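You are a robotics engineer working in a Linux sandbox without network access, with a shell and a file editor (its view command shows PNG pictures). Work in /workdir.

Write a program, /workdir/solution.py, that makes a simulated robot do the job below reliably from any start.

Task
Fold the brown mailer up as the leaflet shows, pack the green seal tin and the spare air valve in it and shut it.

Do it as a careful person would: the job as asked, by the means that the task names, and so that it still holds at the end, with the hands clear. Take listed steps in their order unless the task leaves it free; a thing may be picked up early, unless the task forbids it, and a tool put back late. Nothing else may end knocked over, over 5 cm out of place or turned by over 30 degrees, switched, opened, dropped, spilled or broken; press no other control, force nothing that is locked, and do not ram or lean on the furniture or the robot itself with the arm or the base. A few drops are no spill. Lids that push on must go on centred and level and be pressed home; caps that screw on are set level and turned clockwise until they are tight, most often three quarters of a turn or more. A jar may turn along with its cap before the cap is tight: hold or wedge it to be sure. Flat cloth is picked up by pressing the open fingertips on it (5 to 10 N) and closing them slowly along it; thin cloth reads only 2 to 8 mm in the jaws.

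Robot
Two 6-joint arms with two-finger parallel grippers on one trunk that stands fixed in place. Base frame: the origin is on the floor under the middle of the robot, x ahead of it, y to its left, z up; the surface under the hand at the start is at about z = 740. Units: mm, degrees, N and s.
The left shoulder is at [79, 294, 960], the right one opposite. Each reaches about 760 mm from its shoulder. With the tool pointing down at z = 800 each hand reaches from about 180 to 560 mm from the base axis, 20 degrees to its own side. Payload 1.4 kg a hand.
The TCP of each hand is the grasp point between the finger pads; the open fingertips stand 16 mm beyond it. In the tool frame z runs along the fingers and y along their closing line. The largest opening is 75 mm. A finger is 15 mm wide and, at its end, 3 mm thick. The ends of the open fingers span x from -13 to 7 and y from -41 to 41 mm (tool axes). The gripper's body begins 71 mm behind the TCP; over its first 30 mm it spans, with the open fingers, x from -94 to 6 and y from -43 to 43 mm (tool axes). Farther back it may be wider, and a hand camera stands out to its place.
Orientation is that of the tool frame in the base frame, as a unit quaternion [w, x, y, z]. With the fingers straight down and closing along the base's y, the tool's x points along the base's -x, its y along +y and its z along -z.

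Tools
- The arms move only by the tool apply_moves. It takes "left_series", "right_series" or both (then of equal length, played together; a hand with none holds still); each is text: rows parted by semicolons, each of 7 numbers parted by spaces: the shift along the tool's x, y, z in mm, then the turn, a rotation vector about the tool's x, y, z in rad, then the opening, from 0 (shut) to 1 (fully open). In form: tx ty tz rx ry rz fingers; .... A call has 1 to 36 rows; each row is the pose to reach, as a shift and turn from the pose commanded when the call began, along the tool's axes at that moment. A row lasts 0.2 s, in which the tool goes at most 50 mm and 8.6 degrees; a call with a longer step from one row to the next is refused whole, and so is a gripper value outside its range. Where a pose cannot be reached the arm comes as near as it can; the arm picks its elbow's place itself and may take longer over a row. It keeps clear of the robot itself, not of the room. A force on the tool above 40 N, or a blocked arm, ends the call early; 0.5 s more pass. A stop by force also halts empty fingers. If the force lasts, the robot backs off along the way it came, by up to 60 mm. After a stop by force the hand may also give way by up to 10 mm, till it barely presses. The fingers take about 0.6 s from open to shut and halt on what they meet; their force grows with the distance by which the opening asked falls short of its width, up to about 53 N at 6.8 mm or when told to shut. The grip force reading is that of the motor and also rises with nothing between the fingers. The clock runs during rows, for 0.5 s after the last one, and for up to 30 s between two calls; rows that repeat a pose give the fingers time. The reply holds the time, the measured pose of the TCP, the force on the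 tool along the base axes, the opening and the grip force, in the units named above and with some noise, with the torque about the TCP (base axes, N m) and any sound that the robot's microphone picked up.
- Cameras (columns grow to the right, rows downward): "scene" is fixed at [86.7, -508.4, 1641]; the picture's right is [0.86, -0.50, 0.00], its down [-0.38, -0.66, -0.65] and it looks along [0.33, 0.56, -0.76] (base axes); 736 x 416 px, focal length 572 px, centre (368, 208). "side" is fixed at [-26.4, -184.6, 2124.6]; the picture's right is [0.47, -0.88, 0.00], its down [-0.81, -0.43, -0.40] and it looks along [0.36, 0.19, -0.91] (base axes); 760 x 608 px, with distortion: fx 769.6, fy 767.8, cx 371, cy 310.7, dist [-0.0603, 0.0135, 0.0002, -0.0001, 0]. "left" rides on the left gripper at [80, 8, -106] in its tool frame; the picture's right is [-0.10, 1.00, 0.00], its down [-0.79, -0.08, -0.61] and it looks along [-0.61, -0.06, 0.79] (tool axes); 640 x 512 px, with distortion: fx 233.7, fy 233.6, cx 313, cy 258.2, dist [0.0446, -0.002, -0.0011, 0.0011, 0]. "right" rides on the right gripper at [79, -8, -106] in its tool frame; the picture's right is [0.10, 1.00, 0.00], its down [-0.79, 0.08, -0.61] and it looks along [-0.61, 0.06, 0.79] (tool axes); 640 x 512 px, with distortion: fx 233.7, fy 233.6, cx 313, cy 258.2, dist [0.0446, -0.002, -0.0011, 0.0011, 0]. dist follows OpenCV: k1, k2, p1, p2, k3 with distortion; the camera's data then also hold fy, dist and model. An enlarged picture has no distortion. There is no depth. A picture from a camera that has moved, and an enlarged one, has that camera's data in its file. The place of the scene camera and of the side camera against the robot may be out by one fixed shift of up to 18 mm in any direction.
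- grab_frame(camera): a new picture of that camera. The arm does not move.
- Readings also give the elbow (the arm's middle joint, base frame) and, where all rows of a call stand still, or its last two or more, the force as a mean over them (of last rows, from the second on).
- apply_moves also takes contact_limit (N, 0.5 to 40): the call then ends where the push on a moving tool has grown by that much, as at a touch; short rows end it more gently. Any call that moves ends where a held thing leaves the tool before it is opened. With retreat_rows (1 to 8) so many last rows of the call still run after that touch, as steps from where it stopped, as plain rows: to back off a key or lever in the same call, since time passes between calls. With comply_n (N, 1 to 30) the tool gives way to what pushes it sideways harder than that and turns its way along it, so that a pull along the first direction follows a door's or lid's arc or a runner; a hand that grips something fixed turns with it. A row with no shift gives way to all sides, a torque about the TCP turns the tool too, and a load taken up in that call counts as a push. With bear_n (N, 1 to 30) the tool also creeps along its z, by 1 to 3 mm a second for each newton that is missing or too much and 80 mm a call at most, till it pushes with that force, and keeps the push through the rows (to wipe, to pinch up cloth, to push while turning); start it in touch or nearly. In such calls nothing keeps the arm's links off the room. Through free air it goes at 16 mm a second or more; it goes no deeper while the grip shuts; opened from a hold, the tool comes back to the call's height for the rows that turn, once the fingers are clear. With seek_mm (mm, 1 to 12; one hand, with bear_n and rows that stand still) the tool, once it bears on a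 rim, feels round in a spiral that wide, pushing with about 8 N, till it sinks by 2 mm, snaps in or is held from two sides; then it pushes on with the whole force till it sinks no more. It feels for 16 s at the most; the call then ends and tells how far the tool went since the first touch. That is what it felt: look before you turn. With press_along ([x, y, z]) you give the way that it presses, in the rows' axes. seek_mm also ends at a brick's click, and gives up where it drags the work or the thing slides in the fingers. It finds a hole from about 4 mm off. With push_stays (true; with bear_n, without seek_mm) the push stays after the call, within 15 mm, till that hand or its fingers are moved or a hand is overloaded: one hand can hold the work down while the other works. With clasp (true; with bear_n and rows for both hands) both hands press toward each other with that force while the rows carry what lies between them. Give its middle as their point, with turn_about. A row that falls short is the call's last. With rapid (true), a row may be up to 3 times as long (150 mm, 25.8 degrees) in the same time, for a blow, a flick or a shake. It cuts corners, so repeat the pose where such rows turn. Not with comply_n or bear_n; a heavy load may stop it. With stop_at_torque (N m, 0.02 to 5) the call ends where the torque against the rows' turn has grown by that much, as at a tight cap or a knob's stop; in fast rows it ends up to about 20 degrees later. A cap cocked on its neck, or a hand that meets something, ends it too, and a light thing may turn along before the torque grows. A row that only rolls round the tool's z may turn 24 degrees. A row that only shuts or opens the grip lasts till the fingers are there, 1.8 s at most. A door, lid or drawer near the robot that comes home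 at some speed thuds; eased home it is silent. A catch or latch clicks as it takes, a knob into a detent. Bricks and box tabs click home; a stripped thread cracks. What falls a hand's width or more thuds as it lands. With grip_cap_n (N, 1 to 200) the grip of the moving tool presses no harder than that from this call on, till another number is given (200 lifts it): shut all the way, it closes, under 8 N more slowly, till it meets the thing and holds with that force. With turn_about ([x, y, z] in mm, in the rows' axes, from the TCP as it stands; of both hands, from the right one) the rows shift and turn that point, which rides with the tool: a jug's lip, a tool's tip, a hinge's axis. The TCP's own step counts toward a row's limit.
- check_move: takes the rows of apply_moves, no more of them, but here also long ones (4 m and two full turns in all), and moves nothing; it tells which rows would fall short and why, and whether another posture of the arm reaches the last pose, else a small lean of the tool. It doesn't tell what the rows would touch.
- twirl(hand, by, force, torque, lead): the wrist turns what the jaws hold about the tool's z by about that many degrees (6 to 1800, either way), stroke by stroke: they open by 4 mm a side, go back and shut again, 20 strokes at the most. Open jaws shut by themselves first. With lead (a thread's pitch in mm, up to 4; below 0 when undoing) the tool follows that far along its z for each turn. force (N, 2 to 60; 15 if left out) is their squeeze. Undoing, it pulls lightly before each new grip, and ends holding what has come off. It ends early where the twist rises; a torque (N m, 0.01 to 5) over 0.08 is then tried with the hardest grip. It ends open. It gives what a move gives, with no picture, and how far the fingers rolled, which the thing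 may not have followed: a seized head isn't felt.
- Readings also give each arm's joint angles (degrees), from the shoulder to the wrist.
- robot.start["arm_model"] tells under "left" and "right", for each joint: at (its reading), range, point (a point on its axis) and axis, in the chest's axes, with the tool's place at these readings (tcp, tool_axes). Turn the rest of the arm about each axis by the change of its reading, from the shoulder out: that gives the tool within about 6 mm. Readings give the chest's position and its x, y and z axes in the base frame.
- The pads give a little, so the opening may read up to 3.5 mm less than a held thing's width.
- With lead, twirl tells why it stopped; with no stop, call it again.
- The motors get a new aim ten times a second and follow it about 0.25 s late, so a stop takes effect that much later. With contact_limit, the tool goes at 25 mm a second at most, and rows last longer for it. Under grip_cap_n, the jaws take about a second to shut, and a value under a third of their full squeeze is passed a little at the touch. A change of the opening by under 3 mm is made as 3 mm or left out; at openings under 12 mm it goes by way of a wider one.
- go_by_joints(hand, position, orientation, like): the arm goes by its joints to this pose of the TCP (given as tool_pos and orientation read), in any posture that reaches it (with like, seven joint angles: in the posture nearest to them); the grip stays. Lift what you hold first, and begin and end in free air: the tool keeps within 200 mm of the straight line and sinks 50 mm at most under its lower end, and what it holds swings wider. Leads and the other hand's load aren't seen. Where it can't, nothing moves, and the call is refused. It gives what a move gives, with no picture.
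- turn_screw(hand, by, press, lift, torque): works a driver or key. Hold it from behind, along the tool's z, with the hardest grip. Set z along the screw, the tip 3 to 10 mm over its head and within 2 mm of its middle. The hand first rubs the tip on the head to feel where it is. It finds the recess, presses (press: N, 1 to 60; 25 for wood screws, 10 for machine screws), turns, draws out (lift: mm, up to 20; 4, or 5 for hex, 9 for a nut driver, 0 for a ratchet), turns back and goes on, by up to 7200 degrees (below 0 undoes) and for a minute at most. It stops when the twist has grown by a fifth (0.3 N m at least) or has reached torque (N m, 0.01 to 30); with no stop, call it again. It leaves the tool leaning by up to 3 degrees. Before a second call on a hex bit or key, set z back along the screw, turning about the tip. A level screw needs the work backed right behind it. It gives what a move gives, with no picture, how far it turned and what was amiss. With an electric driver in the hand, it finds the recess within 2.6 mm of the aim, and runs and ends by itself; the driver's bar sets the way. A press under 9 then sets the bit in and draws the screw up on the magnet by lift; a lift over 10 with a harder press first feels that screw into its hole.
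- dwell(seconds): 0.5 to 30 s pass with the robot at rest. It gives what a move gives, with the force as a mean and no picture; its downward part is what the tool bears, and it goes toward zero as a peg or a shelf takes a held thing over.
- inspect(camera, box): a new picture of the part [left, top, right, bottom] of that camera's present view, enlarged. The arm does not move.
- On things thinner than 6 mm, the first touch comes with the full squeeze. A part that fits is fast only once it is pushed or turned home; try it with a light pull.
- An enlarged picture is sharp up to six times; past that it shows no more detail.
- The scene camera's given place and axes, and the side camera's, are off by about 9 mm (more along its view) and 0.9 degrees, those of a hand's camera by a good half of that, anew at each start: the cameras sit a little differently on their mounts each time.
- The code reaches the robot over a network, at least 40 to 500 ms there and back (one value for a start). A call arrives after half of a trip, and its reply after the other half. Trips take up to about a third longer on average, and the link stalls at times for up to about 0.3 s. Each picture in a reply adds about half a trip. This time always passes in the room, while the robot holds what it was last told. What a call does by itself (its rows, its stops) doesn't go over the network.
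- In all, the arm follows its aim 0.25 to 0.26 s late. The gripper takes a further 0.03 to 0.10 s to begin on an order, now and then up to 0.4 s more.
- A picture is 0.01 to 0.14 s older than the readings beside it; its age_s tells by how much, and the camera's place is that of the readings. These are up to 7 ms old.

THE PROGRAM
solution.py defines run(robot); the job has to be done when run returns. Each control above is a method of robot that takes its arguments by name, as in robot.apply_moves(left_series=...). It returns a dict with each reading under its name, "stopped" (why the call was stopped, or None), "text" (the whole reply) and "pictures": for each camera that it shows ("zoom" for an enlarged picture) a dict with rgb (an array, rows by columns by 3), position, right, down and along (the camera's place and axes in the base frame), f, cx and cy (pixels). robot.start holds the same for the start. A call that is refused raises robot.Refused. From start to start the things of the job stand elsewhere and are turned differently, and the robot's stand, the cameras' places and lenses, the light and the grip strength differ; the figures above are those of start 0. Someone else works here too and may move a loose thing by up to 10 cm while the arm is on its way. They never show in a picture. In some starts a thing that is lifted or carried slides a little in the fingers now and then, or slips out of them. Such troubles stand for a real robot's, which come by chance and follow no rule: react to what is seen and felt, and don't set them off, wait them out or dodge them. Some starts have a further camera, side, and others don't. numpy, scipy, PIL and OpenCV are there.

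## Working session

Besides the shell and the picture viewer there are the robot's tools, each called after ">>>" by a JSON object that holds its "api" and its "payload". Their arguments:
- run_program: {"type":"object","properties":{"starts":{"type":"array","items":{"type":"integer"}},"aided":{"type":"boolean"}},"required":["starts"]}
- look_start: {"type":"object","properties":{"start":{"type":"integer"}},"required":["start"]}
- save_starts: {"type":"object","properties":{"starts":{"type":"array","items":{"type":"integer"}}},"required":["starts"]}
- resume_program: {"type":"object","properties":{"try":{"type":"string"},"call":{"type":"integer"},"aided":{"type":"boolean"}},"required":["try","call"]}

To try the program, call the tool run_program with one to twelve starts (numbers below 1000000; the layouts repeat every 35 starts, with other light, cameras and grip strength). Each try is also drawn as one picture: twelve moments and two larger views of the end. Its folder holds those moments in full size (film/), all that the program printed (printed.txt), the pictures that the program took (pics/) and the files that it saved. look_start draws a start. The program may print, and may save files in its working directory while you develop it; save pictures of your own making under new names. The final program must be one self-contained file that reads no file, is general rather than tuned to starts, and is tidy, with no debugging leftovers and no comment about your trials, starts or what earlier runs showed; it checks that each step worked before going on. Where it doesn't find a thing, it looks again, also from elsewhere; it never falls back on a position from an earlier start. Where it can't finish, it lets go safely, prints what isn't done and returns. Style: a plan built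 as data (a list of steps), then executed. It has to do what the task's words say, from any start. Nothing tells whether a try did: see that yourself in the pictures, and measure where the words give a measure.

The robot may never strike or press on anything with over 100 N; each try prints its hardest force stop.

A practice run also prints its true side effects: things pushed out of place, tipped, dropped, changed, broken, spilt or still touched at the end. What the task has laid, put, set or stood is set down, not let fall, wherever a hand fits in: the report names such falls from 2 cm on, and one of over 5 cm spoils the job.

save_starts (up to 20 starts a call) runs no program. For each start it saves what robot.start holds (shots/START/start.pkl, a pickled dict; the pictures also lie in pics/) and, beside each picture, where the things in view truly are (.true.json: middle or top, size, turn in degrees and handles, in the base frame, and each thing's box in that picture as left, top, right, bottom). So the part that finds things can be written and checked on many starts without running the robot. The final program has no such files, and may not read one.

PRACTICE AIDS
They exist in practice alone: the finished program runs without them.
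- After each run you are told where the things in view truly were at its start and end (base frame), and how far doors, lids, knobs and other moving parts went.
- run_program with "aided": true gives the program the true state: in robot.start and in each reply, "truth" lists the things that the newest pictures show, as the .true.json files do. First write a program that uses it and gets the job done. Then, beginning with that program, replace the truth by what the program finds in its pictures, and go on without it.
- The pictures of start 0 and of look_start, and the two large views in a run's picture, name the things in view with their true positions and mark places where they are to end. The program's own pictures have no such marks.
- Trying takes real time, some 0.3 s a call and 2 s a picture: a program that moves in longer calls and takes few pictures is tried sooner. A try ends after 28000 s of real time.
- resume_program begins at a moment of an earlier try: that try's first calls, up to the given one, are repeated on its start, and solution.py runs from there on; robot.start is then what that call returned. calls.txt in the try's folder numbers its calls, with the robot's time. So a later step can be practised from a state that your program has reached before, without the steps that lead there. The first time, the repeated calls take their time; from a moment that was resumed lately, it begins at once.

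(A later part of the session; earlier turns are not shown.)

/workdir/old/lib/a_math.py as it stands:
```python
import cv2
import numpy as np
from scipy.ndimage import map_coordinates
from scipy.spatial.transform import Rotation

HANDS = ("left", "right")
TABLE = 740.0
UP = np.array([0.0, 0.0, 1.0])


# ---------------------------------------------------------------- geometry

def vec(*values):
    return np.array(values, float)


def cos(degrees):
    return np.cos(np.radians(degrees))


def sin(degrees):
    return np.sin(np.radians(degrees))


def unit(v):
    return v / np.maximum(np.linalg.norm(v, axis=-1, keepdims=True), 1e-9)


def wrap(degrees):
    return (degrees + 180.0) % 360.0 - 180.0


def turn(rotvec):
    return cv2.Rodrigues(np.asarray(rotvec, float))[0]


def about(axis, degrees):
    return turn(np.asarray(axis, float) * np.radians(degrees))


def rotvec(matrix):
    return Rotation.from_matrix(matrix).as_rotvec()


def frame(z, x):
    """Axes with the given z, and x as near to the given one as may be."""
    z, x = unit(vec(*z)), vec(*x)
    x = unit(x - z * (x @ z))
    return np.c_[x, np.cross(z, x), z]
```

```bash
cd /workdir && sed -n 316,455p lib/h_job.py
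```

```text
    def parking(self, name, lean=PACKING_LEAN):
        """A free place beside the lane from which the thing can be packed."""
        hand = CARRIER[name]
        spots = [vec(max(self.room.edge + 70, x), self.lane()[hand == LEFT] - SIDE[hand] * y) for y in range(25, 200, 25) for x in (390, 355, 320)]

        def merit(spot):
            spare = min(self.room.clearance(hand, pointing(vec(*spot, TABLE + height), 180, each))
                        for height in (8, 60) for each in (lean, PACKING_LEAN))
            return min(spare, 35) - 100 * self.in_the_way(spot + (0, 15 * SIDE[hand]))

        return max(spots, key=merit)

    def clear(self, name):
        """Puts a thing aside, unless it lies out of the way and within reach."""
        hand = CARRIER[name]
        centre, yaw = self.find(name)
        if self.in_the_way(centre) or self.best_grasp(name, centre, yaw, [PACKING_LEAN]) is None:
            lean = self.pick(name, range(-14, 50, 10))
            spot = self.parking(name, lean)
            pose = pointing(vec(*spot, TABLE + 8) + 6 * level(180), 180, lean)
            self.move({hand: pose.moved(32 * UP)}, step=20)
            self.set_down(name, pose)
            self.move({hand: pose.moved(70 * UP)}, step=20)
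            self.seen[name] = spot
            require(not self.in_the_way(self.find(name)[0]), f"the {name} is still in the way")
        self.watch(hand)

    def pack(self, name, x):
        hand, m = CARRIER[name], self.mailer
        self.bring("wings")
        self.pick(name, [PACKING_LEAN])

        def at(y, height):
            return packer(m, hand, x, y, height)

        aside = 130 * unit((self.body.pose(hand).tip - at(-30, 0).tip) * (1, 1, 0))
        self.move({hand: [at(-30, 40).moved(1.15 * aside), at(-30, 90).moved(aside), at(-30, 92)]}, step=20)
        self.require_held(name)
        self.locate()
        self.move({hand: at(-12, 88)}, step=10)
        self.body.settle(hand)
        self.set_down(name, at(-11, 11))
        self.move({hand: [at(-12, 50), at(-45, 120)]}, step=15)

    # ---- folding

    def pivot(self):
        """Where the blank's middle can lie while it turns clear of the leaflet."""
        middle = Mailer(self.stations["blank"]).point(BLANK_MIDDLE)
        while self.room.leaflet_gap(middle[None])[0] < BLANK_RADIUS + 15:
            middle[1] -= 10
        return middle

    def slider(self, hand, start, end):
        """The most upright fingers that reach both ends of a stroke; None if none do."""
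        toward = heading(self.body.arms[hand].shoulder - (start + end) / 2)
        for lean in (0, 4, 8, 12, 16):
            axes = frame(-level(toward) * sin(lean) - UP * cos(lean), level(180 + 10 * SIDE[hand]))
            if all(self.room.clearance(hand, Pose(point + height * UP, axes)) > 10 for point in (start, end) for height in (0, 30)):
                return axes

    def stroke_blank(self, shift, angle):
        """Presses both fingertips on the blank and slides it; where only one reaches, that one draws it along."""
        middle, parts = self.mailer.point(BLANK_MIDDLE), np.linspace(0, 1, 9)
        tracks = {hand: [middle + part * shift + 95 * level((part - 0.5) * angle - 90 * SIDE[hand]) for part in parts] for hand in HANDS}
        axes = {hand: self.slider(hand, track[0], track[-1]) for hand, track in tracks.items()}
        if any(each is None for each in axes.values()):
            track = [middle + 80 * unit(shift) + part * shift for part in parts]
            hand = LEFT if track[4][1] > 0 else RIGHT
            tracks, axes = {hand: track}, {hand: self.slider(hand, track[0], track[-1])}
            require(axes[hand] is not None, "the blank is out of reach")

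        def at(hand, point, height, push=(0, 0, 0)):
            return Pose(point + height * UP, axes[hand], 0, push=push)

        self.move({hand: at(hand, track[0], 30) for hand, track in tracks.items()}, step=35, swing=True)
        self.move({hand: [at(hand, track[0], 12), at(hand, track[0], 4, -8 * UP)]
                   + [at(hand, b, 4, 6 * unit(b - a) - 8 * UP) for a, b in zip(track, track[1:])] + [at(hand, track[-1], 4, -4 * UP)]
                   for hand, track in tracks.items()}, step=7)
        self.move({hand: at(hand, track[-1], 35) for hand, track in tracks.items()}, step=15)

    def turn_blank(self):
        """Slides and turns the blank till it lies before the robot with its lid to the right."""
        m, goal, share = self.mailer, Mailer(self.stations["blank"]), 0.55
        self.find_blank()
        for _ in range(14):
            rest = wrap(goal.place[2] - m.place[2])
            shift = (self.pivot() if abs(rest) > 25 else goal.point(BLANK_MIDDLE)) - m.point(BLANK_MIDDLE)
            if np.linalg.norm(shift) < 20 and abs(rest) < 6:
                return
            if shift[1] < -60:
                shift[0] = min(shift[0], 0)
            distance, yaw = np.linalg.norm(shift), m.place[2]
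            angle = np.clip(rest / share, -66, 66) if distance < 60 else 0
            self.stroke_blank(shift * min(1.2, 130 / distance), angle)
            self.find_blank()
            if abs(angle) > 15:
                share = np.clip(wrap(m.place[2] - yaw) / angle, 0.25, 0.9)
        raise Failed("the blank does not follow the fingers")

    def raise_back(self):
        """Pins the back wall and turns the rest of the blank up about its crease."""
        m, body = self.mailer, self.body
        m.tipped = True
        self.watch(*HANDS)
        self.locate("back")
        self.move({LEFT: lifter(m, -119, 60 + 165 * sin(m.angles["back"])), RIGHT: back_pin(m, 50)}, step=40, swing=True)
        self.move({RIGHT: [back_pin(m, 14), back_pin(m, 3, 4)]}, step=6)
        self.move({RIGHT: back_pin(m, 3, 19)}, step=3)
        for force in (12, 12, 14, 10, 14, 12, 12):
            self.locate("back", doubt=2)
            if m.angles["back"] < 3.5:
                self.pry_front_edge(force)
            elif self.scoop_front_edge():
                break
        else:
            raise Failed("the blank's front edge does not come up")

        def sweep(angle, force=3):
            return lifter_on_arc(m, angle, np.interp(angle, (90, 135), (85, 66)),
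                                 np.interp(angle, (60, 90, 135), (52, 35, 12)), along=force, lean=15)

        self.move({LEFT: [lifter_on_arc(m, 45, 105, 55, along=2, lean=15), lifter_on_arc(m, 65, 88, 52, along=2, lean=15)]}, step=12)
        self.move({LEFT: [sweep(angle) for angle in np.linspace(90, 133, 4)]}, step=15)
        body.wait(3)
        self.move({LEFT: [sweep(angle, 0) for angle in np.linspace(130, 70, 4)] + [lifter(m, -100, 120, 20)]}, step=20)
        self.move({LEFT: lifter(m, -180, 150, 10), RIGHT: [back_pin(m, 25), back_pin(m, 130, y=150, lean=25)]}, step=25)
        m.angles["back"] = 78
        self.watch(*HANDS)
        self.locate("back")
        require(m.angles["back"] > 55, "the base does not stay up")

    def pry_front_edge(self, force):
        """Lifts the front edge by the friction of a pad that pushes against it, so that it stays off the table."""
        m = self.mailer

        def flat(y, height, inward=0, press=0):
            return lifter(m, y, height, 8, inward, press, gap=70)
```

```bash
cd /workdir && cat lib/b_arm.py lib/d_mailer.py
```

```text
# ---------------------------------------------------------------- the arms

UPPER_ARM, FOREARM, WRIST_LINK, SHOULDER_OFFSET, ELBOW_BEND = 264.0, 252.2, 74.1, 20.0, 13.8
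WRIST_IN_TOOL = vec(-44, 0, -166.2)
TIP = vec(-1, 0, 16)
JOINT_LOW, JOINT_HIGH = vec(-140, -80, 20, -86, -84, -115), vec(140, 116, 170, 86, 84, 115)
FRICTION_LAG = vec(0.0, 0.35, 0.35, 0.75, 0.65, 0.7)
STIFFNESS = vec(300, 200, 200, 17, 17, 12)
# Joint offsets (degrees), give of shoulder, elbow and wrist under weight, tool offset (mm).
CALIBRATION_SPREAD = vec(1, 1.5, 1.5, 2.5, 2.5, 3, 0.3, 0.6, 0.8, 1.5, 1.5, 1.5)


class Arm:
    """Kinematics of one arm, with what is known of its errors. Joint angles are in degrees."""

    def __init__(self, hand):
        self.hand = hand
        self.shoulder = vec(60, -300 * SIDE[hand], 960)
        self.calibration = np.zeros(len(CALIBRATION_SPREAD))
        self.mount = np.zeros(6)
        self.command = None
        self.adrift = False
        self.aim = None
        self.of = TIP
        self.push = np.zeros(3)
        self.opening = 1.0
        self.lead = np.zeros(6)
        self.trim = np.zeros(6)

    def solve(self, p, R):
        w = p + R @ WRIST_IN_TOOL - self.shoulder
        yaw = heading(w)
        out, across, z = level(yaw), level(yaw + 90), R[:, 2]
        lean = np.degrees(np.arctan2(z @ out, z[2])) % 360
        side = np.degrees(np.arcsin(np.clip(z @ across, -1, 1)))
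        r, h = w @ out - SHOULDER_OFFSET - WRIST_LINK * sin(lean), w[2] - WRIST_LINK * cos(lean)
        bend = (r * r + h * h - UPPER_ARM ** 2 - FOREARM ** 2) / (2 * UPPER_ARM * FOREARM)
        elbow = np.degrees(np.arccos(np.clip(bend, -1, 1)))
        lift = np.degrees(np.arctan2(r, h) - np.arctan2(FOREARM * sin(elbow), UPPER_ARM + FOREARM * cos(elbow)))
        x = out * cos(lean) - UP * sin(lean)
        roll = np.degrees(np.arctan2(R[:, 0] @ np.cross(z, x), R[:, 0] @ x))
        return vec(yaw, lift, elbow + ELBOW_BEND, lean - lift - elbow - ELBOW_BEND, side, roll)

    def chain(self, q):
        """The places of shoulder, elbow, forearm's end and wrist, and the tool's axes."""
        out, across = level(q[0]), level(q[0] + 90)
        points, lean = [self.shoulder + SHOULDER_OFFSET * out], q[1] + q[2] + q[3]
        for length, angle in ((UPPER_ARM, q[1]), (FOREARM, q[1] + q[2] - ELBOW_BEND), (WRIST_LINK, lean)):
            points.append(points[-1] + length * (out * sin(angle) + UP * cos(angle)))
        z = (out * sin(lean) + UP * cos(lean)) * cos(q[4]) + across * sin(q[4])
        x = out * cos(lean) - UP * sin(lean)
        x = x * cos(q[5]) + np.cross(z, x) * sin(q[5])
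        return np.array(points), np.c_[x, np.cross(z, x), z]

    def forward(self, q):
        points, R = self.chain(q)
        return points[3] - R @ WRIST_IN_TOOL, R

    def error(self, q, calibration):
        points, R = self.chain(q)
        reach = (np.r_[points, [points[3] + 56 * R[:, 2]]] @ level(q[0])) / 100
        load = [sum(mass * (reach[at] - reach[joint]) for at, mass in ((1, 1.0), (2, 0.8), (4, 1.0)) if at > joint)
                for joint in range(3)]
        return calibration[:6] + np.r_[0, calibration[6:9] * (load - vec(10, 4, 0)), 0, 0]

    def true_pose(self, q, calibration=None):
        """Where the tool really is when the motors read q."""
        calibration = self.calibration if calibration is None else calibration
        p, R = self.forward(q + self.error(q, calibration))
        return p + R @ calibration[9:], R

    def motors(self, p, R):
        """The motor readings at which the tool really is at this pose."""
        q = self.solve(p - R @ self.calibration[9:], R)
        return q - self.error(q - self.calibration[:6], self.calibration)

    def strain(self, q, push, of):
        """How far the soft joints must be sent beyond q for a point of the tool to push with this force."""
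        if not push.any():
            return np.zeros(6)
        tips = np.array([p + R @ of for p, R in map(self.forward, [q, *(q + 0.1 * np.eye(6))])])
        torque = (tips[1:] - tips[0]) @ push / 1000 / np.radians(0.1)
        return np.degrees(torque / STIFFNESS)


class Pose:
    """A tool pose in the base frame, the fingers' opening in mm (None keeps it) and the fingertip's push in N."""

    def __init__(self, point, axes, gap=None, of=TIP, push=(0, 0, 0)):
        self.p, self.R, self.gap, self.of, self.push = point - axes @ of, axes, gap, of, vec(*push)

    def at(self, of):
        return self.p + self.R @ of

    @property
    def tip(self):
        return self.at(self.of)

    def moved(self, shift=(0, 0, 0), gap=None, push=(0, 0, 0)):
        return Pose(self.tip + shift, self.R, self.gap if gap is None else gap, self.of, push)

    def turned(self, centre, rotation, gap=None, push=(0, 0, 0)):
        return Pose(centre + rotation @ (self.tip - centre), rotation @ self.R, gap, self.of, push)


class Body:
    """Moves both arms through true poses and keeps their readings."""

    def __init__(self, robot):
        self.robot = robot
        self.arms = {hand: Arm(hand) for hand in HANDS}
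        self.reply = robot.start
        self.clicks = 0
        for hand, arm in self.arms.items():
            arm.opening = self.gap(hand) / 75
            self.resync(hand)

    def reading(self, hand):
        w, x, y, z = self.reply[hand + "_orientation"]
        return vec(*self.reply[hand + "_tool_pos"]), Rotation.from_quat([x, y, z, w]).as_matrix()

    def joints(self, hand):
        return self.arms[hand].solve(*self.reading(hand))

    def pose(self, hand):
        arm = self.arms[hand]
        p, R = arm.true_pose(self.joints(hand))
        return Pose(p + R @ arm.of, R, of=arm.of)

    def aimed(self, hand):
        arm = self.arms[hand]
        p, R = arm.true_pose(arm.aim)
        return Pose(p + R @ arm.of, R, of=arm.of, push=arm.push)

    def lag(self, hand):
        """How far the fingertip stands from where it was sent."""
        return self.pose(hand).tip - self.aimed(hand).tip

    def gap(self, hand):
        return self.reply[hand + "_finger_gap"]

    def resync(self, hand):
        arm = self.arms[hand]
        arm.command, arm.aim = self.reading(hand), self.joints(hand)
        arm.lead, arm.push = np.zeros(6), np.zeros(3)

    def jump(self, hand, pose):
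        """Goes to a pose in free air by the joints, which also fixes the commanded pose."""
        arm = self.arms[hand]
        q = arm.motors(pose.p, pose.R)
        p, R = arm.forward(q)
        x, y, z, w = Rotation.from_matrix(R).as_quat()
        self.take(self.robot.go_by_joints(hand=hand, position=[float(v) for v in p],
                                          orientation=[float(v) for v in (w, x, y, z)]))
        arm.command, arm.aim, arm.lead, arm.push, arm.adrift = (p, R), q, np.zeros(6), np.zeros(3), False

    def rows(self, paths, step, swing):
        """Cuts the paths into rows of joint angles and openings, played together."""
        now = {hand: (self.aimed(hand), self.arms[hand].opening) for hand in paths}
        rows = {hand: [] for hand in paths}
        for i in range(max(map(len, paths.values()))):
            legs, count = {}, 1
            for hand, path in paths.items():
                (a, opening), b, arm = now[hand], path[min(i, len(path) - 1)], self.arms[hand]
                qa, qb = arm.motors(a.p, a.R), arm.motors(b.p, b.R)
                turned = rotvec(a.R.T @ b.R)
                way, angle = np.linalg.norm(b.tip - a.at(b.of)), np.degrees(np.linalg.norm(turned))
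                if swing:
                    stations = [arm.forward(qa + f * (qb - qa)) for f in np.linspace(0, 1, 7)]
                    way = 6 * max(np.linalg.norm(v[0] - u[0]) for u, v in zip(stations, stations[1:]))
                    angle = 6 * np.degrees(max(np.linalg.norm(rotvec(u[1].T @ v[1])) for u, v in zip(stations, stations[1:])))
                change = np.linalg.norm(b.push - a.push)
                count = max(count, int(np.ceil(max(way / step, angle / 6.5, change / (4 + step / 4)))))
                now[hand] = b, opening if b.gap is None else b.gap / 75
                legs[hand] = a, b, qa, qb, turned, opening
            for hand, (a, b, qa, qb, turned, opening) in legs.items():
                for f in np.arange(1, count + 1) / count:
                    at = Pose(a.at(b.of) + f * (b.tip - a.at(b.of)), a.R @ turn(f * turned), of=b.of)
                    p, R = at.p, at.R
                    if swing:
                        p, R = self.arms[hand].true_pose(qa + f * (qb - qa))
                        p = p + UP * max(0, (at.tip - p - R @ b.of)[2])
                    q = self.arms[hand].motors(p, R)
                    rows[hand].append((q, opening + f * (now[hand][1] - opening), a.push + f * (b.push - a.push), b.of))
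        return rows

    def move(self, paths, step=25, swing=False, hold=0, **options):
        """Leads the fingertips along straight lines or, with swing, by the joints but no lower than those lines."""
        paths = {hand: path if isinstance(path, list) else [path] for hand, path in paths.items()}
        for hand in paths:
            if swing and self.arms[hand].adrift:
                self.jump(hand, self.pose(hand))
        rows = {hand: row + row[-1:] * hold for hand, row in self.rows(paths, step, swing).items()}
        sent = {}
        for hand, row in rows.items():
            arm, sent[hand] = self.arms[hand], []
            before, lead = arm.aim, arm.lead
            for q, opening, push, arm.of in row:
                lead = np.clip(lead + 3 * (q - before), -FRICTION_LAG, FRICTION_LAG)
                sent[hand].append((arm.forward(q + lead + arm.trim + arm.strain(q, push, arm.of)), opening, q, lead, push))
                before = q
        self.play(sent, options)

    def play(self, sent, options):
        while any(sent.values()):
            count = min(36, *map(len, sent.values()))
            for hand, row in sent.items():
                R0 = self.arms[hand].command[1]
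                count = min([count] + [i for i in range(1, count) if np.trace(R0.T @ row[i][0][1]) < -0.6])
            series = {}
            for hand, row in sent.items():
                p0, R0 = self.arms[hand].command
                lines, last = [], (p0, R0)
                for (p, R), opening, *_ in row[:count]:
                    shift, turned = p - last[0], rotvec(last[1].T @ R)
                    part = min(1, 49 / (np.linalg.norm(shift) + 1e-9), 0.148 / (np.linalg.norm(turned) + 1e-9))
                    last = last[0] + part * shift, last[1] @ turn(part * turned)
                    numbers = *(R0.T @ (last[0] - p0)), *rotvec(R0.T @ last[1]), np.clip(opening, 0, 1)
                    lines.append(" ".join(f"{v:.5f}" for v in numbers))
                series[hand + "_series"] = "; ".join(lines)
                arm = self.arms[hand]
                arm.command, (_, arm.opening, arm.aim, arm.lead, arm.push) = last, row[count - 1]
            self.take(self.robot.apply_moves(**series, **options))
            for hand in sent:
                self.arms[hand].adrift |= hand + " hand out of reach" in self.reply["text"]
            stopped = self.reply["stopped"]
            if stopped:
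                for hand in sent:
                    self.resync(hand)
                    self.arms[hand].adrift |= "force" in stopped
                require("held thing" in stopped, stopped)
                count = max(1, min(count, int(stopped.split("row ")[1].split()[0])))
            sent = {hand: row[count:] for hand, row in sent.items()}

    def take(self, reply):
        self.reply = reply
        self.clicks += any("heard" in line and "click" in line for line in reply["text"].splitlines())

    def wait(self, seconds):
        self.take(self.robot.dwell(seconds=seconds))

    def settle(self, *hands, within=1.0):
        """Trims the commands till the free fingertips stand where they were sent."""
        for _ in range(4):
            off = [hand for hand in hands if np.linalg.norm(self.lag(hand)) > within]
            if not off:
                return
            for hand in off:
                arm = self.arms[hand]
                arm.trim = np.clip(arm.trim + 0.9 * (arm.aim - self.joints(hand)), -3, 3)
            self.move({hand: self.aimed(hand) for hand in off})


# ---------------------------------------------------------------- the mailer
# Its frame: origin on the table under the middle of the base, x to its right, y toward the lid.

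BOARD = 3.0
BACK_CREASE, FRONT_CREASE, LID_CREASE = vec(0, 51.5, 1.5), vec(0, -51.5, 1.5), vec(0, 51.5, 62.5)
BLANK_MIDDLE, BLANK_RADIUS = vec(0, 35, 0), 240.0
CAMERA_SPREAD = vec(0.8, 0.8, 0.8, 0.25, 0.25, 0.25)


def blank_panels():
    """Name -> (parent, point on the crease, axis of folding up, outline in the flat blank)."""
    def both(half):
        return half + [(-x, y) for x, y in half[::-1]]

    panels = {
        "base": (None, (0, 51.5), (-1, 0), both([(93.3, -51.5), (93.3, 51.5)])),
        "front": ("base", (0, -51.5), (-1, 0), both([(4, -103), (9, -107), (10.7, -112.8), (91, -112.8), (91, -51.5)])),
        "back": ("base", (0, 51.5), (1, 0), both([(91, 51.5), (91, 113.4)])),
        "lid": ("back", (0, 112.5), (1, 0), both([(83, 112.5), (83, 213.6)])),
        "flap": ("lid", (0, 212), (1, 0), both([(77.8, 212), (77.8, 249), (75.3, 258.6), (67.8, 265.8), (58, 268.4)])),
    }
    ear = [(90, 55.2), (134.5, 55.2), (138, 58.7), (138, 95.2), (113.6, 109.3), (90, 110.8)]
    wing = [(82, 116.5), (91.5, 117.6), (101, 120.7), (110, 127.4), (121, 139.3), (134.6, 158.8), (134.6, 188.5), (82, 207.3)]
    for hand, s in SIDE.items():
        for name, parent, hinge, outline in (
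                ("front ear", "front", 90, [(x, -y) for x, y in ear]),
                ("back ear", "back", 90, ear),
                ("wing", "lid", 82, wing),
                ("outer", "base", 93.3, [(93.3, -53.2), (155, -53.2), (155, 53.2), (93.3, 53.2)]),
                ("top", hand + " outer", 154.4, [(154.4, -48.8), (161.1, -48.8), (161.1, 48.8), (154.4, 48.8)]),
                ("inner", hand + " top", 161.1, [(161.1, -48.6), (221, -46.1), (221, 46.1), (161.1, 48.6)])):
            panels[f"{hand} {name}"] = parent, (s * hinge, 0), (0, -s), [(s * x, y) for x, y in outline]
    return panels


def panel_rim(outline, step=5.0):
    """Rows of point and tangent round both faces of a panel."""
    corners = np.c_[vec(*outline), np.zeros(len(outline))]
    rows = [np.r_[a + f * (b - a), unit(b - a)] for a, b in zip(corners, np.roll(corners, -1, 0))
            for f in np.linspace(0, 1, max(1, int(np.linalg.norm(b - a) / step)), endpoint=False)]
    return np.array([rows + vec(0, 0, z, 0, 0, 0) for z in (-BOARD / 2, BOARD / 2)])


PANELS = blank_panels()
RIMS = {name: panel_rim(panel[3]) for name, panel in PANELS.items()}


class Mailer:
    """Where the mailer lies and how far each crease is folded. While tipped, it lies on its back wall."""

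    def __init__(self, place, angles=None, tipped=False):
        self.place, self.tipped = vec(*place), tipped
        self.angles = {**dict.fromkeys(PANELS, 0.0), **(angles or {})}

    def changed(self, values, names=()):
        return Mailer(values[:3], {**self.angles, **dict(zip(names, values[3:]))}, self.tipped)

    @property
    def axes(self):
        return about(UP, self.place[2])

    def point(self, local):
        return vec(*self.place[:2], TABLE) + self.axes @ local

    def local(self, point):
        return (point - self.point((0, 0, 0))) @ self.axes

    def tool(self, hand, point, along, camera, gap=None, push=(0, 0, 0), of=TIP):
        """A tool pose from the fingertip's place, the fingers' direction and the camera's side; mirrored for the left."""
        mirror = vec(SIDE[hand], 1, 1)
        axes = self.axes @ frame(mirror * along, mirror * camera)
        return Pose(self.point(mirror * point), axes, gap, of, self.axes @ (mirror * push))

    def rims(self):
        """For each panel, the points and tangents round its faces in the base frame."""
        frames, rims = {None: (self.axes, self.point((0, 0, BOARD / 2)))}, []
        angles = {**self.angles, "base": self.angles["back"] * self.tipped}
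        for name, (parent, hinge, axis, _) in PANELS.items():
            (R, p), hinge, fold = frames[parent], vec(*hinge, 0), about((*axis, 0), angles[name])
            R, p = frames[name] = R @ fold, p + R @ (hinge - fold @ hinge)
            rims.append(np.concatenate([p + RIMS[name][..., :3] @ R.T, RIMS[name][..., 3:] @ R.T], -1))
        return rims

    def outline(self):
        rows = np.concatenate([rim.reshape(-1, 6) for rim in self.rims()])
        return rows[:, :3], rows[:, 3:]

    def silhouette(self, shape, project):
        mask, rims = np.zeros(shape, np.uint8), self.rims()
        pixels = np.int32(np.round(8 * project(np.concatenate([rim.reshape(-1, 6)[:, :3] for rim in rims]))))
        for faces in np.split(pixels, np.cumsum([2 * rim.shape[1] for rim in rims])[:-1]):
            cv2.fillConvexPoly(mask, cv2.convexHull(faces), 1, shift=3)
        return mask

    def agreement(self, views):
        return sum(float((view.evidence * self.silhouette(view.card.shape, view.project)).sum()) for view in views)


def match_blank(evidence, yaws):
    """The flat blank that best explains a map of the table, and which share of it is seen."""
    half, best = int((BLANK_RADIUS + 90) / CELL), (-np.inf, None)
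    padded = np.pad(np.float32(evidence), half)
    for yaw in yaws:
        inside = Mailer((0, 0, yaw)).silhouette((2 * half + 1,) * 2, lambda points: points[:, :2] / CELL + half)
        template = np.float32(2.0 * inside - cv2.dilate(inside, np.ones((21, 21))))
        _, score, _, (column, row) = cv2.minMaxLoc(cv2.matchTemplate(padded, template, cv2.TM_CCORR))
        if score / inside.sum() > best[0]:
            best = score / inside.sum(), Mailer((MAP_X[column], MAP_Y[row], wrap(yaw)))
    return best[1], best[0]


def find_edges(view, mailer, place, reach):
    """Which outline points lie on the silhouette, with their outward normals and where the picture has them."""
    uv, normals = view.normals(*mailer.outline(), place)
    mask = mailer.silhouette(view.card.shape, lambda points: view.project(points, place))
    index, uv, normals = np.tile(np.arange(len(uv)), 2), np.r_[uv, uv], np.r_[normals, -normals]
    free = (sample(mask, uv + 1.8 * normals) < 0.1) & (sample(mask, uv + 5 * normals) < 0.1)
    index, uv, normals = index[free], uv[free], normals[free]
    offsets = np.arange(-reach - 3, reach + 3.1, 0.5)
    spots = uv[:, None] + normals[:, None] * offsets[:, None]
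    warmth, tint, light = (sample(image, spots) for image in (view.warmth, view.tint, view.light))
    background = (tint[:, 12:] < -0.06) | ((tint[:, 12:] < 0.05) & (light[:, 12:] > 110))
    contrast = (warmth[:, 5:-7] - warmth[:, 7:-5]) * (tint[:, 2:-10] > 0.07) * background
    shift, found = peaks(contrast * np.exp(-(offsets[6:-6] / reach) ** 2 / 2), offsets[6:-6], 4)
    return index[found], normals[found], (uv + normals * shift[:, None])[found]


def fit_camera(view, mailer):
    """The camera's true place against the mailer, with its information; None where the edges don't fit."""
    change, points = np.zeros(6), mailer.outline()[0]
    for reach in (22, 13, 7, 4, 3):
        index, normals, seen = find_edges(view, mailer, displaced(view.place, change), reach)
        if len(index) < 60:
            return None

        def residuals(x):
            return ((view.project(points[index], displaced(view.place, x)) - seen) * normals).sum(1)

        change, information = refine(residuals, change, 0, vec(30, 30, 30, 10, 10, 10), reach / 6)
    return (displaced(view.place, change), information) if np.median(abs(residuals(change))) < 0.5 else None


def search_mailer(views, guess, loose):
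    """A rough fit of a mailer that may lie far from the guess."""
    random, spread = np.random.default_rng(0), np.r_[60, 60, 20, np.full(len(loose), 30)]
    best = [np.r_[guess.place, [guess.angles[name] for name in loose]]]
    for scale in (1, 0.6, 0.35, 0.2):
        trials = [x + scale * spread * random.normal(size=len(x)) for x in best for _ in range(300 // len(best))]
        best = sorted(best + trials, key=lambda x: -guess.changed(x, loose).agreement(views))[:6]
    return guess.changed(best[0], loose)


def fit_mailer(views, guess, loose, doubt):
    """The mailer as the pictures show it, and its misfit. The loose creases may be far from the guess, the others a little."""
    names = [*loose, *(name for name, angle in guess.angles.items() if angle and name not in loose)]
    x = np.r_[guess.place, [guess.angles[name] for name in names]]
    spread = np.r_[doubt, doubt, doubt / 2, np.full(len(loose), 30), np.full(len(names) - len(loose), 4)]
    start = x.copy()
    for scale in (0.5, 0.25, 0.1):
        for i in range(3 + len(loose)):
            trials = [x + step * scale * spread[i] * np.eye(len(x))[i] for step in (0, -1, 1, -2, 2, -3, 3, -4, 4)]
            x = max(trials, key=lambda y: guess.changed(y, names).agreement(views) - 15 * np.sum(((y - start) / spread) ** 2))
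    count = len(x)
    start, x = (np.r_[y, np.zeros(6 * len(views))] for y in (start, x))
    spread = np.concatenate([spread] + [view.doubt * CAMERA_SPREAD for view in views])
    for reach in (10, 6, 4, 3):
        def places(y):
            return [displaced(view.place, change) for view, change in zip(views, y[count:].reshape(-1, 6))]

        edges = [find_edges(view, guess.changed(x, names), place, reach) for view, place in zip(views, places(x))]

        def residuals(y):
            points = guess.changed(y, names).outline()[0]
            return np.concatenate([((view.project(points[index], place) - seen) * normals).sum(1) / 3
                                   for view, place, (index, normals, seen) in zip(views, places(y), edges)])

        if sum(len(index) for index, _, _ in edges) < 50:
            return guess, np.inf
        x, _ = refine(residuals, x, start, spread, reach / 6, 2)
    fitted = guess.changed(x, names)
    misfit = outline_misfit(views, places(x), fitted)
    fitted.angles = {name: (fitted if name in (*loose, "back") else guess).angles[name] for name in PANELS}
    return fitted, misfit


def outline_misfit(views, places, mailer):
    """Along the mailer's outline, the share of spots with table just inside it or card just outside."""
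    wrong = right = 0
    for view, place in zip(views, places):
        mask = mailer.silhouette(view.card.shape, lambda points: view.project(points, place))
        inside, outside = (cv2.distanceTransform(each, cv2.DIST_L2, 3) for each in (mask, 1 - mask))
        inside, outside = (inside > 3) & (inside < 8), (outside > 2) & (outside < 7)
        wrong += view.table[inside].sum() + view.card[outside].sum()
        right += view.card[inside].sum() + view.table[outside].sum()
    return wrong / (right + wrong + 1)
```

```bash
cd /workdir && cat lib/dev.py x/t.py x/e.py mk.py lg.sh sm.py
```

```text
# ---------------------------------------------------------------- development only
import pickle, base64, inspect, time, traceback
np.set_printoptions(precision=1, suppress=True, linewidth=200)
TN = {'front wall': 'front', 'back wall': 'back', 'tuck flap': 'flap', 'green seal tin': 'tin', 'spare air valve': 'valve'}
def short(n):
    n = n.replace('brown mailer ', '')
    return TN.get(n, n.replace(' wall top', ' top').replace(' lid wing', ' wing').replace(' wall', ''))
def abbr(n): return ''.join(w[0] for w in n.split()).upper() if ' ' in n else n
class Spy:
    """wraps the robot: counts calls, keeps the truth, says when rows fall short"""
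    def __init__(s, robot, calls=0):
        s.r = robot; s.start = robot.start; s.Refused = robot.Refused; s.truth = {}; s.when = {}; s.calls = calls; s.grabs = 0; s.clock = 0; s.keep(robot.start)
    def keep(s, r):
        for t in r.get('truth') or []: s.truth[short(t['name'])] = t; s.when[short(t['name'])] = s.calls
        s.clock = r.get('clock', s.clock)
        return r
    def __getattr__(s, name):
        def call(**kw):
            s.calls += 1; s.grabs += name == 'grab_frame'
            r = s.keep(getattr(s.r, name)(**kw))
            if r.get('stopped'): log('   STOP', caller(), r['stopped'][:110])
            if name == 'apply_moves' and 'short' in r['text']: log('   SHORT', caller(), [l for l in r['text'].split('\n') if 'short' in l][0][:160])
            for l in r.get('text', '').split('\n'):
                if 'heard' in l.lower(): log('   HEAR', caller(), l[:100])
            return r
        return call
    def fresh(s, n): return s.when.get(n, -99) >= s.calls - 2
    def angles(s): return {n: t['now'] for n, t in s.truth.items() if n in PANELS and s.fresh(n)}
    def place(s, tipped):
        if tipped:
            t = s.truth['back']; yaw = heading(t['axis']); return vec(*(vec(*t['pivot']) - 51.5 * level(yaw + 90))[:2], yaw)
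        t = s.truth['brown mailer']; return vec(*t['centre'][:2], t['yaw'])
SPY = None; LOG = []; RECORDS = []
def log(*a):
    LOG.append(f'{SPY.calls:4d} {SPY.clock:4.0f} ' + ' '.join(str(x) for x in a)); open('log.txt', 'w').write('\n'.join(LOG) + '\n')
def caller():
    f = inspect.currentframe().f_back
    while f:
        if isinstance(f.f_locals.get('self'), Job) and f.f_code.co_name not in ('locate', 'watch'): return f'{f.f_code.co_name}:{f.f_lineno}'
        f = f.f_back
_rows = Body.rows
def rows_checked(self, paths, step, swing):
    rows = _rows(self, paths, step, swing)
    for h, row in rows.items():
        Q = np.array([q for q, *_ in row]); sl = np.minimum(Q - JOINT_LOW, JOINT_HIGH - Q)
        if sl.min() < 0: log('   LIMIT', caller(), h, 'joint', sl.min(0).argmin() + 1, Q[sl.min(1).argmin()])
    return rows
Body.rows = rows_checked
_look = Eyes.look
def look_noted(self, hand):
    v = _look(self, hand); v.call, v.hand = SPY.grabs, hand; return v
Eyes.look = look_noted
_fit = fit_mailer
def fit_mailer(views, guess, loose, *more):
    rec = dict(where=caller(), views=[(v.call, v.hand, v.place, v.q, v.doubt) for v in views], guess=flat(guess), loose=loose, more=more, holder=JOB.holder)
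    import copy; rec = copy.deepcopy(rec); RECORDS.append(rec)
    if SPY.truth: rec.update(place=SPY.place(guess.tipped), angles=SPY.angles(), tilt=SPY.truth['brown mailer']['tilt'], z=SPY.truth['brown mailer']['centre'][2])
    pickle.dump(RECORDS, open('locates.pkl', 'wb'))
    m, mis = _fit(views, guess, loose, *more)
    if not SPY.truth:
        log(' loc', rec['where'], m.place.round().astype(int), ' '.join(f'{abbr(n)}={m.angles[n]:.0f}' for n in loose), f'mis {mis:.2f}', 'BAD' * (mis > 0.07)); return m, mis
    d = m.place - rec['place']; d[2] = wrap(d[2]); A = rec['angles']
    if 'gauge' not in JOB.__dict__ and mis < 0.04: JOB.gauge = d.copy()
    d = d - JOB.__dict__.get('gauge', 0)
    bad = np.linalg.norm(d[:2]) > 7 or abs(d[2]) > 3 or any(abs(m.angles[n] - A[n]) > 7 for n in loose if n in A) or mis > 0.07
    log(' loc', rec['where'], rec['place'].round().astype(int), 'err', d.round().astype(int), ' '.join(f'{abbr(n)}={a:.0f}' + (f'({m.angles[n] - a:+.0f})' if n in loose else '') for n, a in A.items() if n in loose or n in ("front",) and a > 5 or abs(a - m.angles[n]) > 3 + 7 * (n[-3:] in ('top', 'ner'))),
        f'tilt {rec["tilt"]}' if rec['tilt'] > 2 and not guess.tipped else '', f'mis {mis:.2f}', 'BAD' if bad else '')
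    return m, mis
_find = Job.find
def find_noted(self, name):
    r = _find(self, name)
    if name in SPY.truth: t = SPY.truth[name]; log(' find', name, t['centre'][:2], 'err', r[0] - t['centre'][:2], f"{wrap(2 * (r[1] - t['yaw'])) / 2:.0f}" if name == VALVE else '')
    else: log(' find', name, r[0], round(r[1]))
    return r
Job.find = find_noted
def flat(o):
    if isinstance(o, (Job, Body, Arm, Eyes, Mailer, Pose, Room)): return ('obj', type(o).__name__, {k: flat(v) for k, v in o.__dict__.items() if k not in ('robot', 'move') and not (k == 'arms' and isinstance(o, Room)) and not (k == 'body' and isinstance(o, Eyes))})
    if isinstance(o, dict): return {k: flat(v) for k, v in o.items() if k not in ('pictures', 'truth')}
    return o
def unflat(o):
    if isinstance(o, tuple) and len(o) == 3 and isinstance(o[0], str) and o[0] == 'obj':
        c = globals()[o[1]]; x = c.__new__(c); x.__dict__.update({k: unflat(v) for k, v in o[2].items()}); return x
    if isinstance(o, dict): return {k: unflat(v) for k, v in o.items()}
    return o
def checkpoint(name):
    pickle.dump((SPY.calls, flat(JOB)), open(f'ck_{name}.pkl', 'wb'))
def begin(robot):
    global SPY, JOB
    if STATE:
        calls, state = min((pickle.loads(base64.b64decode(s)) for s in STATE), key=lambda s: sum(np.abs(vec(*s[1][2]['body'][2]['reply'][h + '_tool_pos']) - robot.start[h + '_tool_pos']).sum() for h in HANDS) + abs(s[1][2]['body'][2]['reply']['clock'] - robot.start['clock'])); SPY = Spy(robot, calls); JOB = unflat(state)
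        for o, fresh in ((JOB, Job(SPY)),):
            for k, v in fresh.__dict__.items(): o.__dict__.setdefault(k, v)
            for h in HANDS:
                for k, v in fresh.body.arms[h].__dict__.items(): o.body.arms[h].__dict__.setdefault(k, v)
            for k, v in fresh.body.__dict__.items(): o.body.__dict__.setdefault(k, v)
        JOB.body.robot = SPY; JOB.eyes.body = JOB.body; JOB.move = JOB.body.move
        if JOB.room: JOB.room.arms = JOB.body.arms; JOB.stations = {n: JOB.room.station(n) for n in STATIONS}
    else:
        SPY = Spy(robot); JOB = Job(SPY)
    return JOB
TRACE = set()
_move = Body.move
def move_traced(self, paths, *a, **k):
    _move(self, paths, *a, **k); c = caller()
    if c and c.split(':')[0] in TRACE and inspect.currentframe().f_back.f_code.co_name != 'settle':
        if TRACE_PIC: SPY.grab_frame(camera=TRACE_PIC)
        st(c, *TRACE_NAMES)
Body.move = move_traced; TRACE_PIC = None; TRACE_NAMES = ()
_print = print
def print(*a):
    _print(*a); log('PRINT', *a)
def run(robot):
    job = begin(robot)
    for number, step in list(enumerate(PLAN))[FIRST:LAST]:
        checkpoint(number); log(f'== {number} {step.name}')
        try: ok = carry_out(step, job, robot.Refused)
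        except Exception: print(traceback.format_exc()[-700:]); return
        if not ok: print('NOT DONE', number, step.name); return
        if number == 0: log(' miss', job.eyes.miss, 'room', job.room.edge, job.room.corner, heading(job.room.leaflet_axes[:, 1]) - 90, [p.round().astype(int).tolist() for p in job.stations.values()], 'blank', job.mailer.place, SPY.place(False) if SPY.truth else '', job.seen, [SPY.truth.get('leaflet', {}).get(k) for k in ('centre', 'yaw')])
    checkpoint(min(LAST, len(PLAN))); print('DONE', f'{SPY.clock:.0f}s')
def st(tag, *names, pic=None):
    b, m = JOB.body, JOB.mailer
    if pic: SPY.grab_frame(camera=pic)
    F = lambda h: (vec(*b.reply[h + '_wrist_force']) @ m.axes).round().astype(int)
    log(f'   {tag}:', *[f"{h[0]} {m.local(b.pose(h).tip).round().astype(int)} F{F(h)} g{b.gap(h):.0f}" for h in HANDS], *[f"{abbr(n)}={SPY.truth[n]['now']:.0f}" for n in names if n in SPY.truth],
        *([m.local(vec(*SPY.truth['brown mailer']['centre'])).round(), f"{wrap(SPY.truth['brown mailer']['yaw'] - m.place[2]):.0f} tilt {SPY.truth['brown mailer']['tilt']}"] if pic else []))
SIDEN = lambda h: (h + ' outer', h + ' top', h + ' inner', h + ' front ear', h + ' back ear', 'front', 'back')
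# generic tracer: set T=(functions), TH=(hands), TNM=(angle names), SPLIT, CAM
T=(); TH=HANDS; TNM=(); SPLIT=True; CAM='scene'
def tr(tag):
    b, m = JOB.body, JOB.mailer
    SPY.grab_frame(camera=CAM)
    F = lambda h: (vec(*b.reply[h + '_wrist_force']) @ m.axes).round().astype(int)
    if 'gauge' not in JOB.__dict__: JOB.gauge = m.place - SPY.place(m.tipped); JOB.gauge[2] = wrap(JOB.gauge[2])
    P = Mailer(SPY.place(m.tipped)); P.place += JOB.__dict__.get('gauge', 0)
    log(tag, *[f"{h[0]}{P.local(b.pose(h).tip).round().astype(int)} lag{(b.lag(h) @ m.axes).round().astype(int)} F{F(h)} g{b.gap(h):.0f}" for h in TH],
        *[f"{abbr(n)}={SPY.truth[n]['now']:.0f}" + ('' if SPY.fresh(n) else '?') for n in TNM if n in SPY.truth], 'd', m.local(P.point((0, 0, 0)))[:2].round().astype(int), f"{wrap(P.place[2] - m.place[2]):.0f}", f"t{SPY.truth['brown mailer']['tilt']}" if not m.tipped and SPY.truth['brown mailer']['tilt'] > 1 else '')
def move_split(self, paths, *a, **k):
    c = caller()
    if not (c and c.split(':')[0] in T and inspect.currentframe().f_back.f_code.co_name != 'settle'): return _move(self, paths, *a, **k)
    paths = {h: p if isinstance(p, list) else [p] for h, p in paths.items()}; n = max(map(len, paths.values()))
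    if not SPLIT or n == 1:
        _move(self, paths, *a, **k); return tr(c[-4:])
    for i in range(n):
        _move(self, {h: p[min(i, len(p) - 1)] for h, p in paths.items()}, *a, **(k if i == n - 1 else {**k, 'hold': 0})); tr(f'{c[-4:]}.{i}')
Body.move = move_split
T=('tuck_flap',); SPLIT=True; TH=(RIGHT,); TNM=('lid','flap','left wing','right wing'); CAM='left'
PLAN[18].tries=1
# usage: mk.py [final] [first=N last=N crutch=N ck=RUN,RUN name=CK extra=file]
import sys,base64,glob,pickle
o=dict(a.split('=') if '=' in a else (a,1) for a in sys.argv[1:])
src=''.join(open(f).read() for f in sorted(glob.glob('/workdir/lib/[a-z]_*.py')))
if 'final' not in o:
    src+=open('/workdir/lib/dev.py').read()
    first=o.get('first','0'); states=[]
    for ck in (o['ck'].split(',') if 'ck' in o else []):
        for f in sorted(glob.glob(f"/workdir/runs/{ck}/ck_{o.get('name',first)}.pkl") or glob.glob(f"/workdir/runs/{ck}_*/ck_{o.get('name',first)}.pkl")):
            raw=open(f,'rb').read(); states.append(base64.b64encode(raw)); print('resume',f.split('/')[-2],'call',pickle.loads(raw)[0])
    src+=f"FIRST,LAST,CRUTCH={first},{o.get('last',99)},{o.get('crutch',0)}\nSTATE={states!r}\n"
    for f in (o['extra'].split(',') if 'extra' in o else []): src+=open(f).read()
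open('/workdir/solution.py','w').write(src); compile(src,'solution.py','exec')
#!/bin/bash
# usage: lg.sh [n-last-runs] : compact logs
for d in $(ls -d runs/* | tail -${1:-1}); do echo "## $d"; cut -c1-230 $d/log.txt | sed -E 's/ [LR][FB]E=(89|9[012])//g; s/  +/ /g; s/\[ /[/g; s/ [0-9.]+s *$//'; done
# usage: sm.py RUN : the troubles of each try
import sys,glob,re
for d in sorted(glob.glob(f'runs/{sys.argv[1]}*')):
    L=open(d+'/log.txt').read().split('\n'); out=[]; step=''
    for l in L:
        l=re.sub(r' +',' ',l).replace('[ ','[').strip()
        if ' == ' in l: step=l.split(' == ')[1].split()[0]+'@'+l.split()[0]; continue
        if any(k in l for k in ('STOP','PRINT','SHORT','LIMIT','FITFAIL','thud','crack')) or ('BAD' in l and len(sys.argv)>2):
            l=re.sub(r' [LR][FB]E=(89|9[012])| [LR]O=90| [LR]T=8\d(\(.\d+\))?| [LR]I=(9\d|10\d)| \(the readings.*| [0-9.]+s','',l)
            out.append(f'  [{step}] {l[:170]}')
    print(d.split('/')[1],f"bad {sum('BAD' in l for l in L)}"); print('\n'.join(out[:int(sys.argv[2]) if len(sys.argv)>2 else 8]))
```

```bash
cd /workdir && ./lg.sh 1; cat lib/a_math.py | sed -n 1,88p
```

```text
## runs/112_start1
 502 813 == 18 tuck the flap in
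 504 813 loc tuck_flap:1666 [445 -16 -111] err [0 0 0] flap=44(-2) mis 0.03 
 506 818 1668 r[3 60 208] lag[-2 1 1] F[7 -7 -3] g44 lid=1 flap=44 LW=93 RW=95 d [0 -1] -0 
 508 819 1669 r[6 44 191] lag[2 -1 -2] F[-8 8 1] g44 lid=2 flap=45 LW=93 RW=95 d [0 -1] -0 
 511 822 1671.0 r[7 33 171] lag[2 -1 -5] F[-6 7 4] g47 lid=9 flap=61 LW=93 RW=95 d [0 -1] -0 
 513 823 1671.1 r[7 28 159] lag[2 -4 -3] F[-5 5 6] g47 lid=11 flap=79 LW=93 RW=95 d [0 -1] -0 
 515 825 1671.2 r[8 20 146] lag[3 -5 -2] F[-5 5 6] g44 lid=17 flap=98 LW=93 RW=95 d [0 -1] -0 
 517 826 1671.3 r[6 13 132] lag[2 -4 -2] F[-4 5 5] g36 lid=15 flap=118 LW=93 RW=95 d [1 1] -0 
 519 828 1673 r[7 16 131] lag[2 -2 -3] F[2 -2 2] g32 lid=15 flap=124 LW=93 RW=95 d [0 -1] -0 
 521 828 loc tuck_flap:1675 [445 -16 -111] err [0 2 0] flap=124(+0) lid=15(+1) front=90 mis 0.04 
 523 830 1677.0 r[7 3 124] lag[0 -1 0] F[-3 4 4] g32 lid=25 flap=125 LW=93 RW=95 d [2 1] -0 
 525 831 1677.1 r[8 -6 115] lag[1 -2 -1] F[-4 2 4] g32 lid=36 flap=125 LW=93 RW=95 d [2 1] -0 
 527 832 1677.2 r[9 -15 104] lag[1 -2 -2] F[-4 2 1] g32 lid=46 flap=125 LW=93 RW=95 d [2 1] -0 
 529 834 1677.3 r[10 -23 91] lag[2 -4 -5] F[1 0 5] g32 lid=58 flap=123 LW=93 RW=95 d [2 1] -0 
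 531 835 1677.4 r[10 -28 77] lag[3 -4 -6] F[0 0 5] g32 lid=69 flap=122 LW=93 RW=95 d [2 1] -0 
 533 836 1677.5 r[11 -29 74] lag[2 1 3] F[2 -3 9] g31 lid=71 flap=122 LW=93 RW=95 d [0 4] -0 
 535 838 1679 r[9 -26 85] lag[-2 3 11] F[-4 0 -2] g60 lid=54 flap=73 LW=93 RW=95 d [0 4] -0 
 537 839 1680 r[8 -22 135] lag[-2 1 6] F[1 1 -4] g60 lid=36 flap=72 LW=93 RW=95 d [1 -2] 3 
 539 842 1682 r[179 -51 149] lag[-1 -1 -1] F[-1 2 -2] g75 lid=36 flap=64 LW=93 RW=95 d [9 2] 7 
 541 842 loc tuck_flap:1683 [444 -23 -104] err [1 0 1] flap=64(-3) mis 0.02 
 541 842 PRINT tuck the flap in: the flap is not behind the front wall
 547 851 PRINT NOT DONE 18 tuck the flap in
"""Folds a flat mailer into a box with two arms, packs a tin and a valve in it and shuts it."""
from dataclasses import dataclass

import cv2
import numpy as np
from scipy.ndimage import map_coordinates
from scipy.optimize import least_squares
from scipy.spatial.transform import Rotation

LEFT, RIGHT = HANDS = ("left", "right")
SIDE = {LEFT: -1, RIGHT: 1}
OTHER = {LEFT: RIGHT, RIGHT: LEFT}
TIN, VALVE = "tin", "valve"
SIZE = {TIN: np.array([53.0, 53.0]), VALVE: np.array([31.0, 68.0])}
TABLE = 740.0
UP = np.array([0.0, 0.0, 1.0])


class Failed(Exception):
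    """A step has not had its effect."""


def require(condition, complaint):
    if not condition:
        raise Failed(complaint)


# ---------------------------------------------------------------- geometry (mm, degrees)

def vec(*values):
    return np.array(values, float)


def cos(degrees):
    return np.cos(np.radians(degrees))


def sin(degrees):
    return np.sin(np.radians(degrees))


def heading(v):
    return np.degrees(np.arctan2(v[1], v[0]))


def level(degrees):
    return vec(cos(degrees), sin(degrees), 0)


def unit(v):
    return v / np.maximum(np.linalg.norm(v, axis=-1, keepdims=True), 1e-9)


def wrap(degrees):
    return (degrees + 180.0) % 360.0 - 180.0


def turn(rotvec):
    return cv2.Rodrigues(np.asarray(rotvec, float))[0]


def about(axis, degrees):
    return turn(np.asarray(axis, float) * np.radians(degrees))


def rotvec(matrix):
    return Rotation.from_matrix(matrix).as_rotvec()


def frame(z, x):
    """Axes with the given z, and x as near to the given one as may be."""
    z, x = unit(vec(*z)), vec(*x)
    x = unit(x - z * (x @ z))
    return np.c_[x, np.cross(z, x), z]


def refine(residuals, x, mean, spread, scale, rounds=3):
    """Robust Gauss-Newton steps under a Gaussian prior; gives the estimate and its information."""
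    prior = np.diag(spread ** -2.0)
    for _ in range(rounds):
        r = residuals(x)
        J = np.array([(residuals(x + 0.01 * e) - r) / 0.01 for e in np.eye(len(x))]).T
        weight = 1 / (scale ** 2 + r ** 2)
        information = J.T @ (J * weight[:, None]) + prior
        x = x - np.linalg.solve(information, J.T @ (weight * r) + prior @ (x - mean))
    return x, information
```

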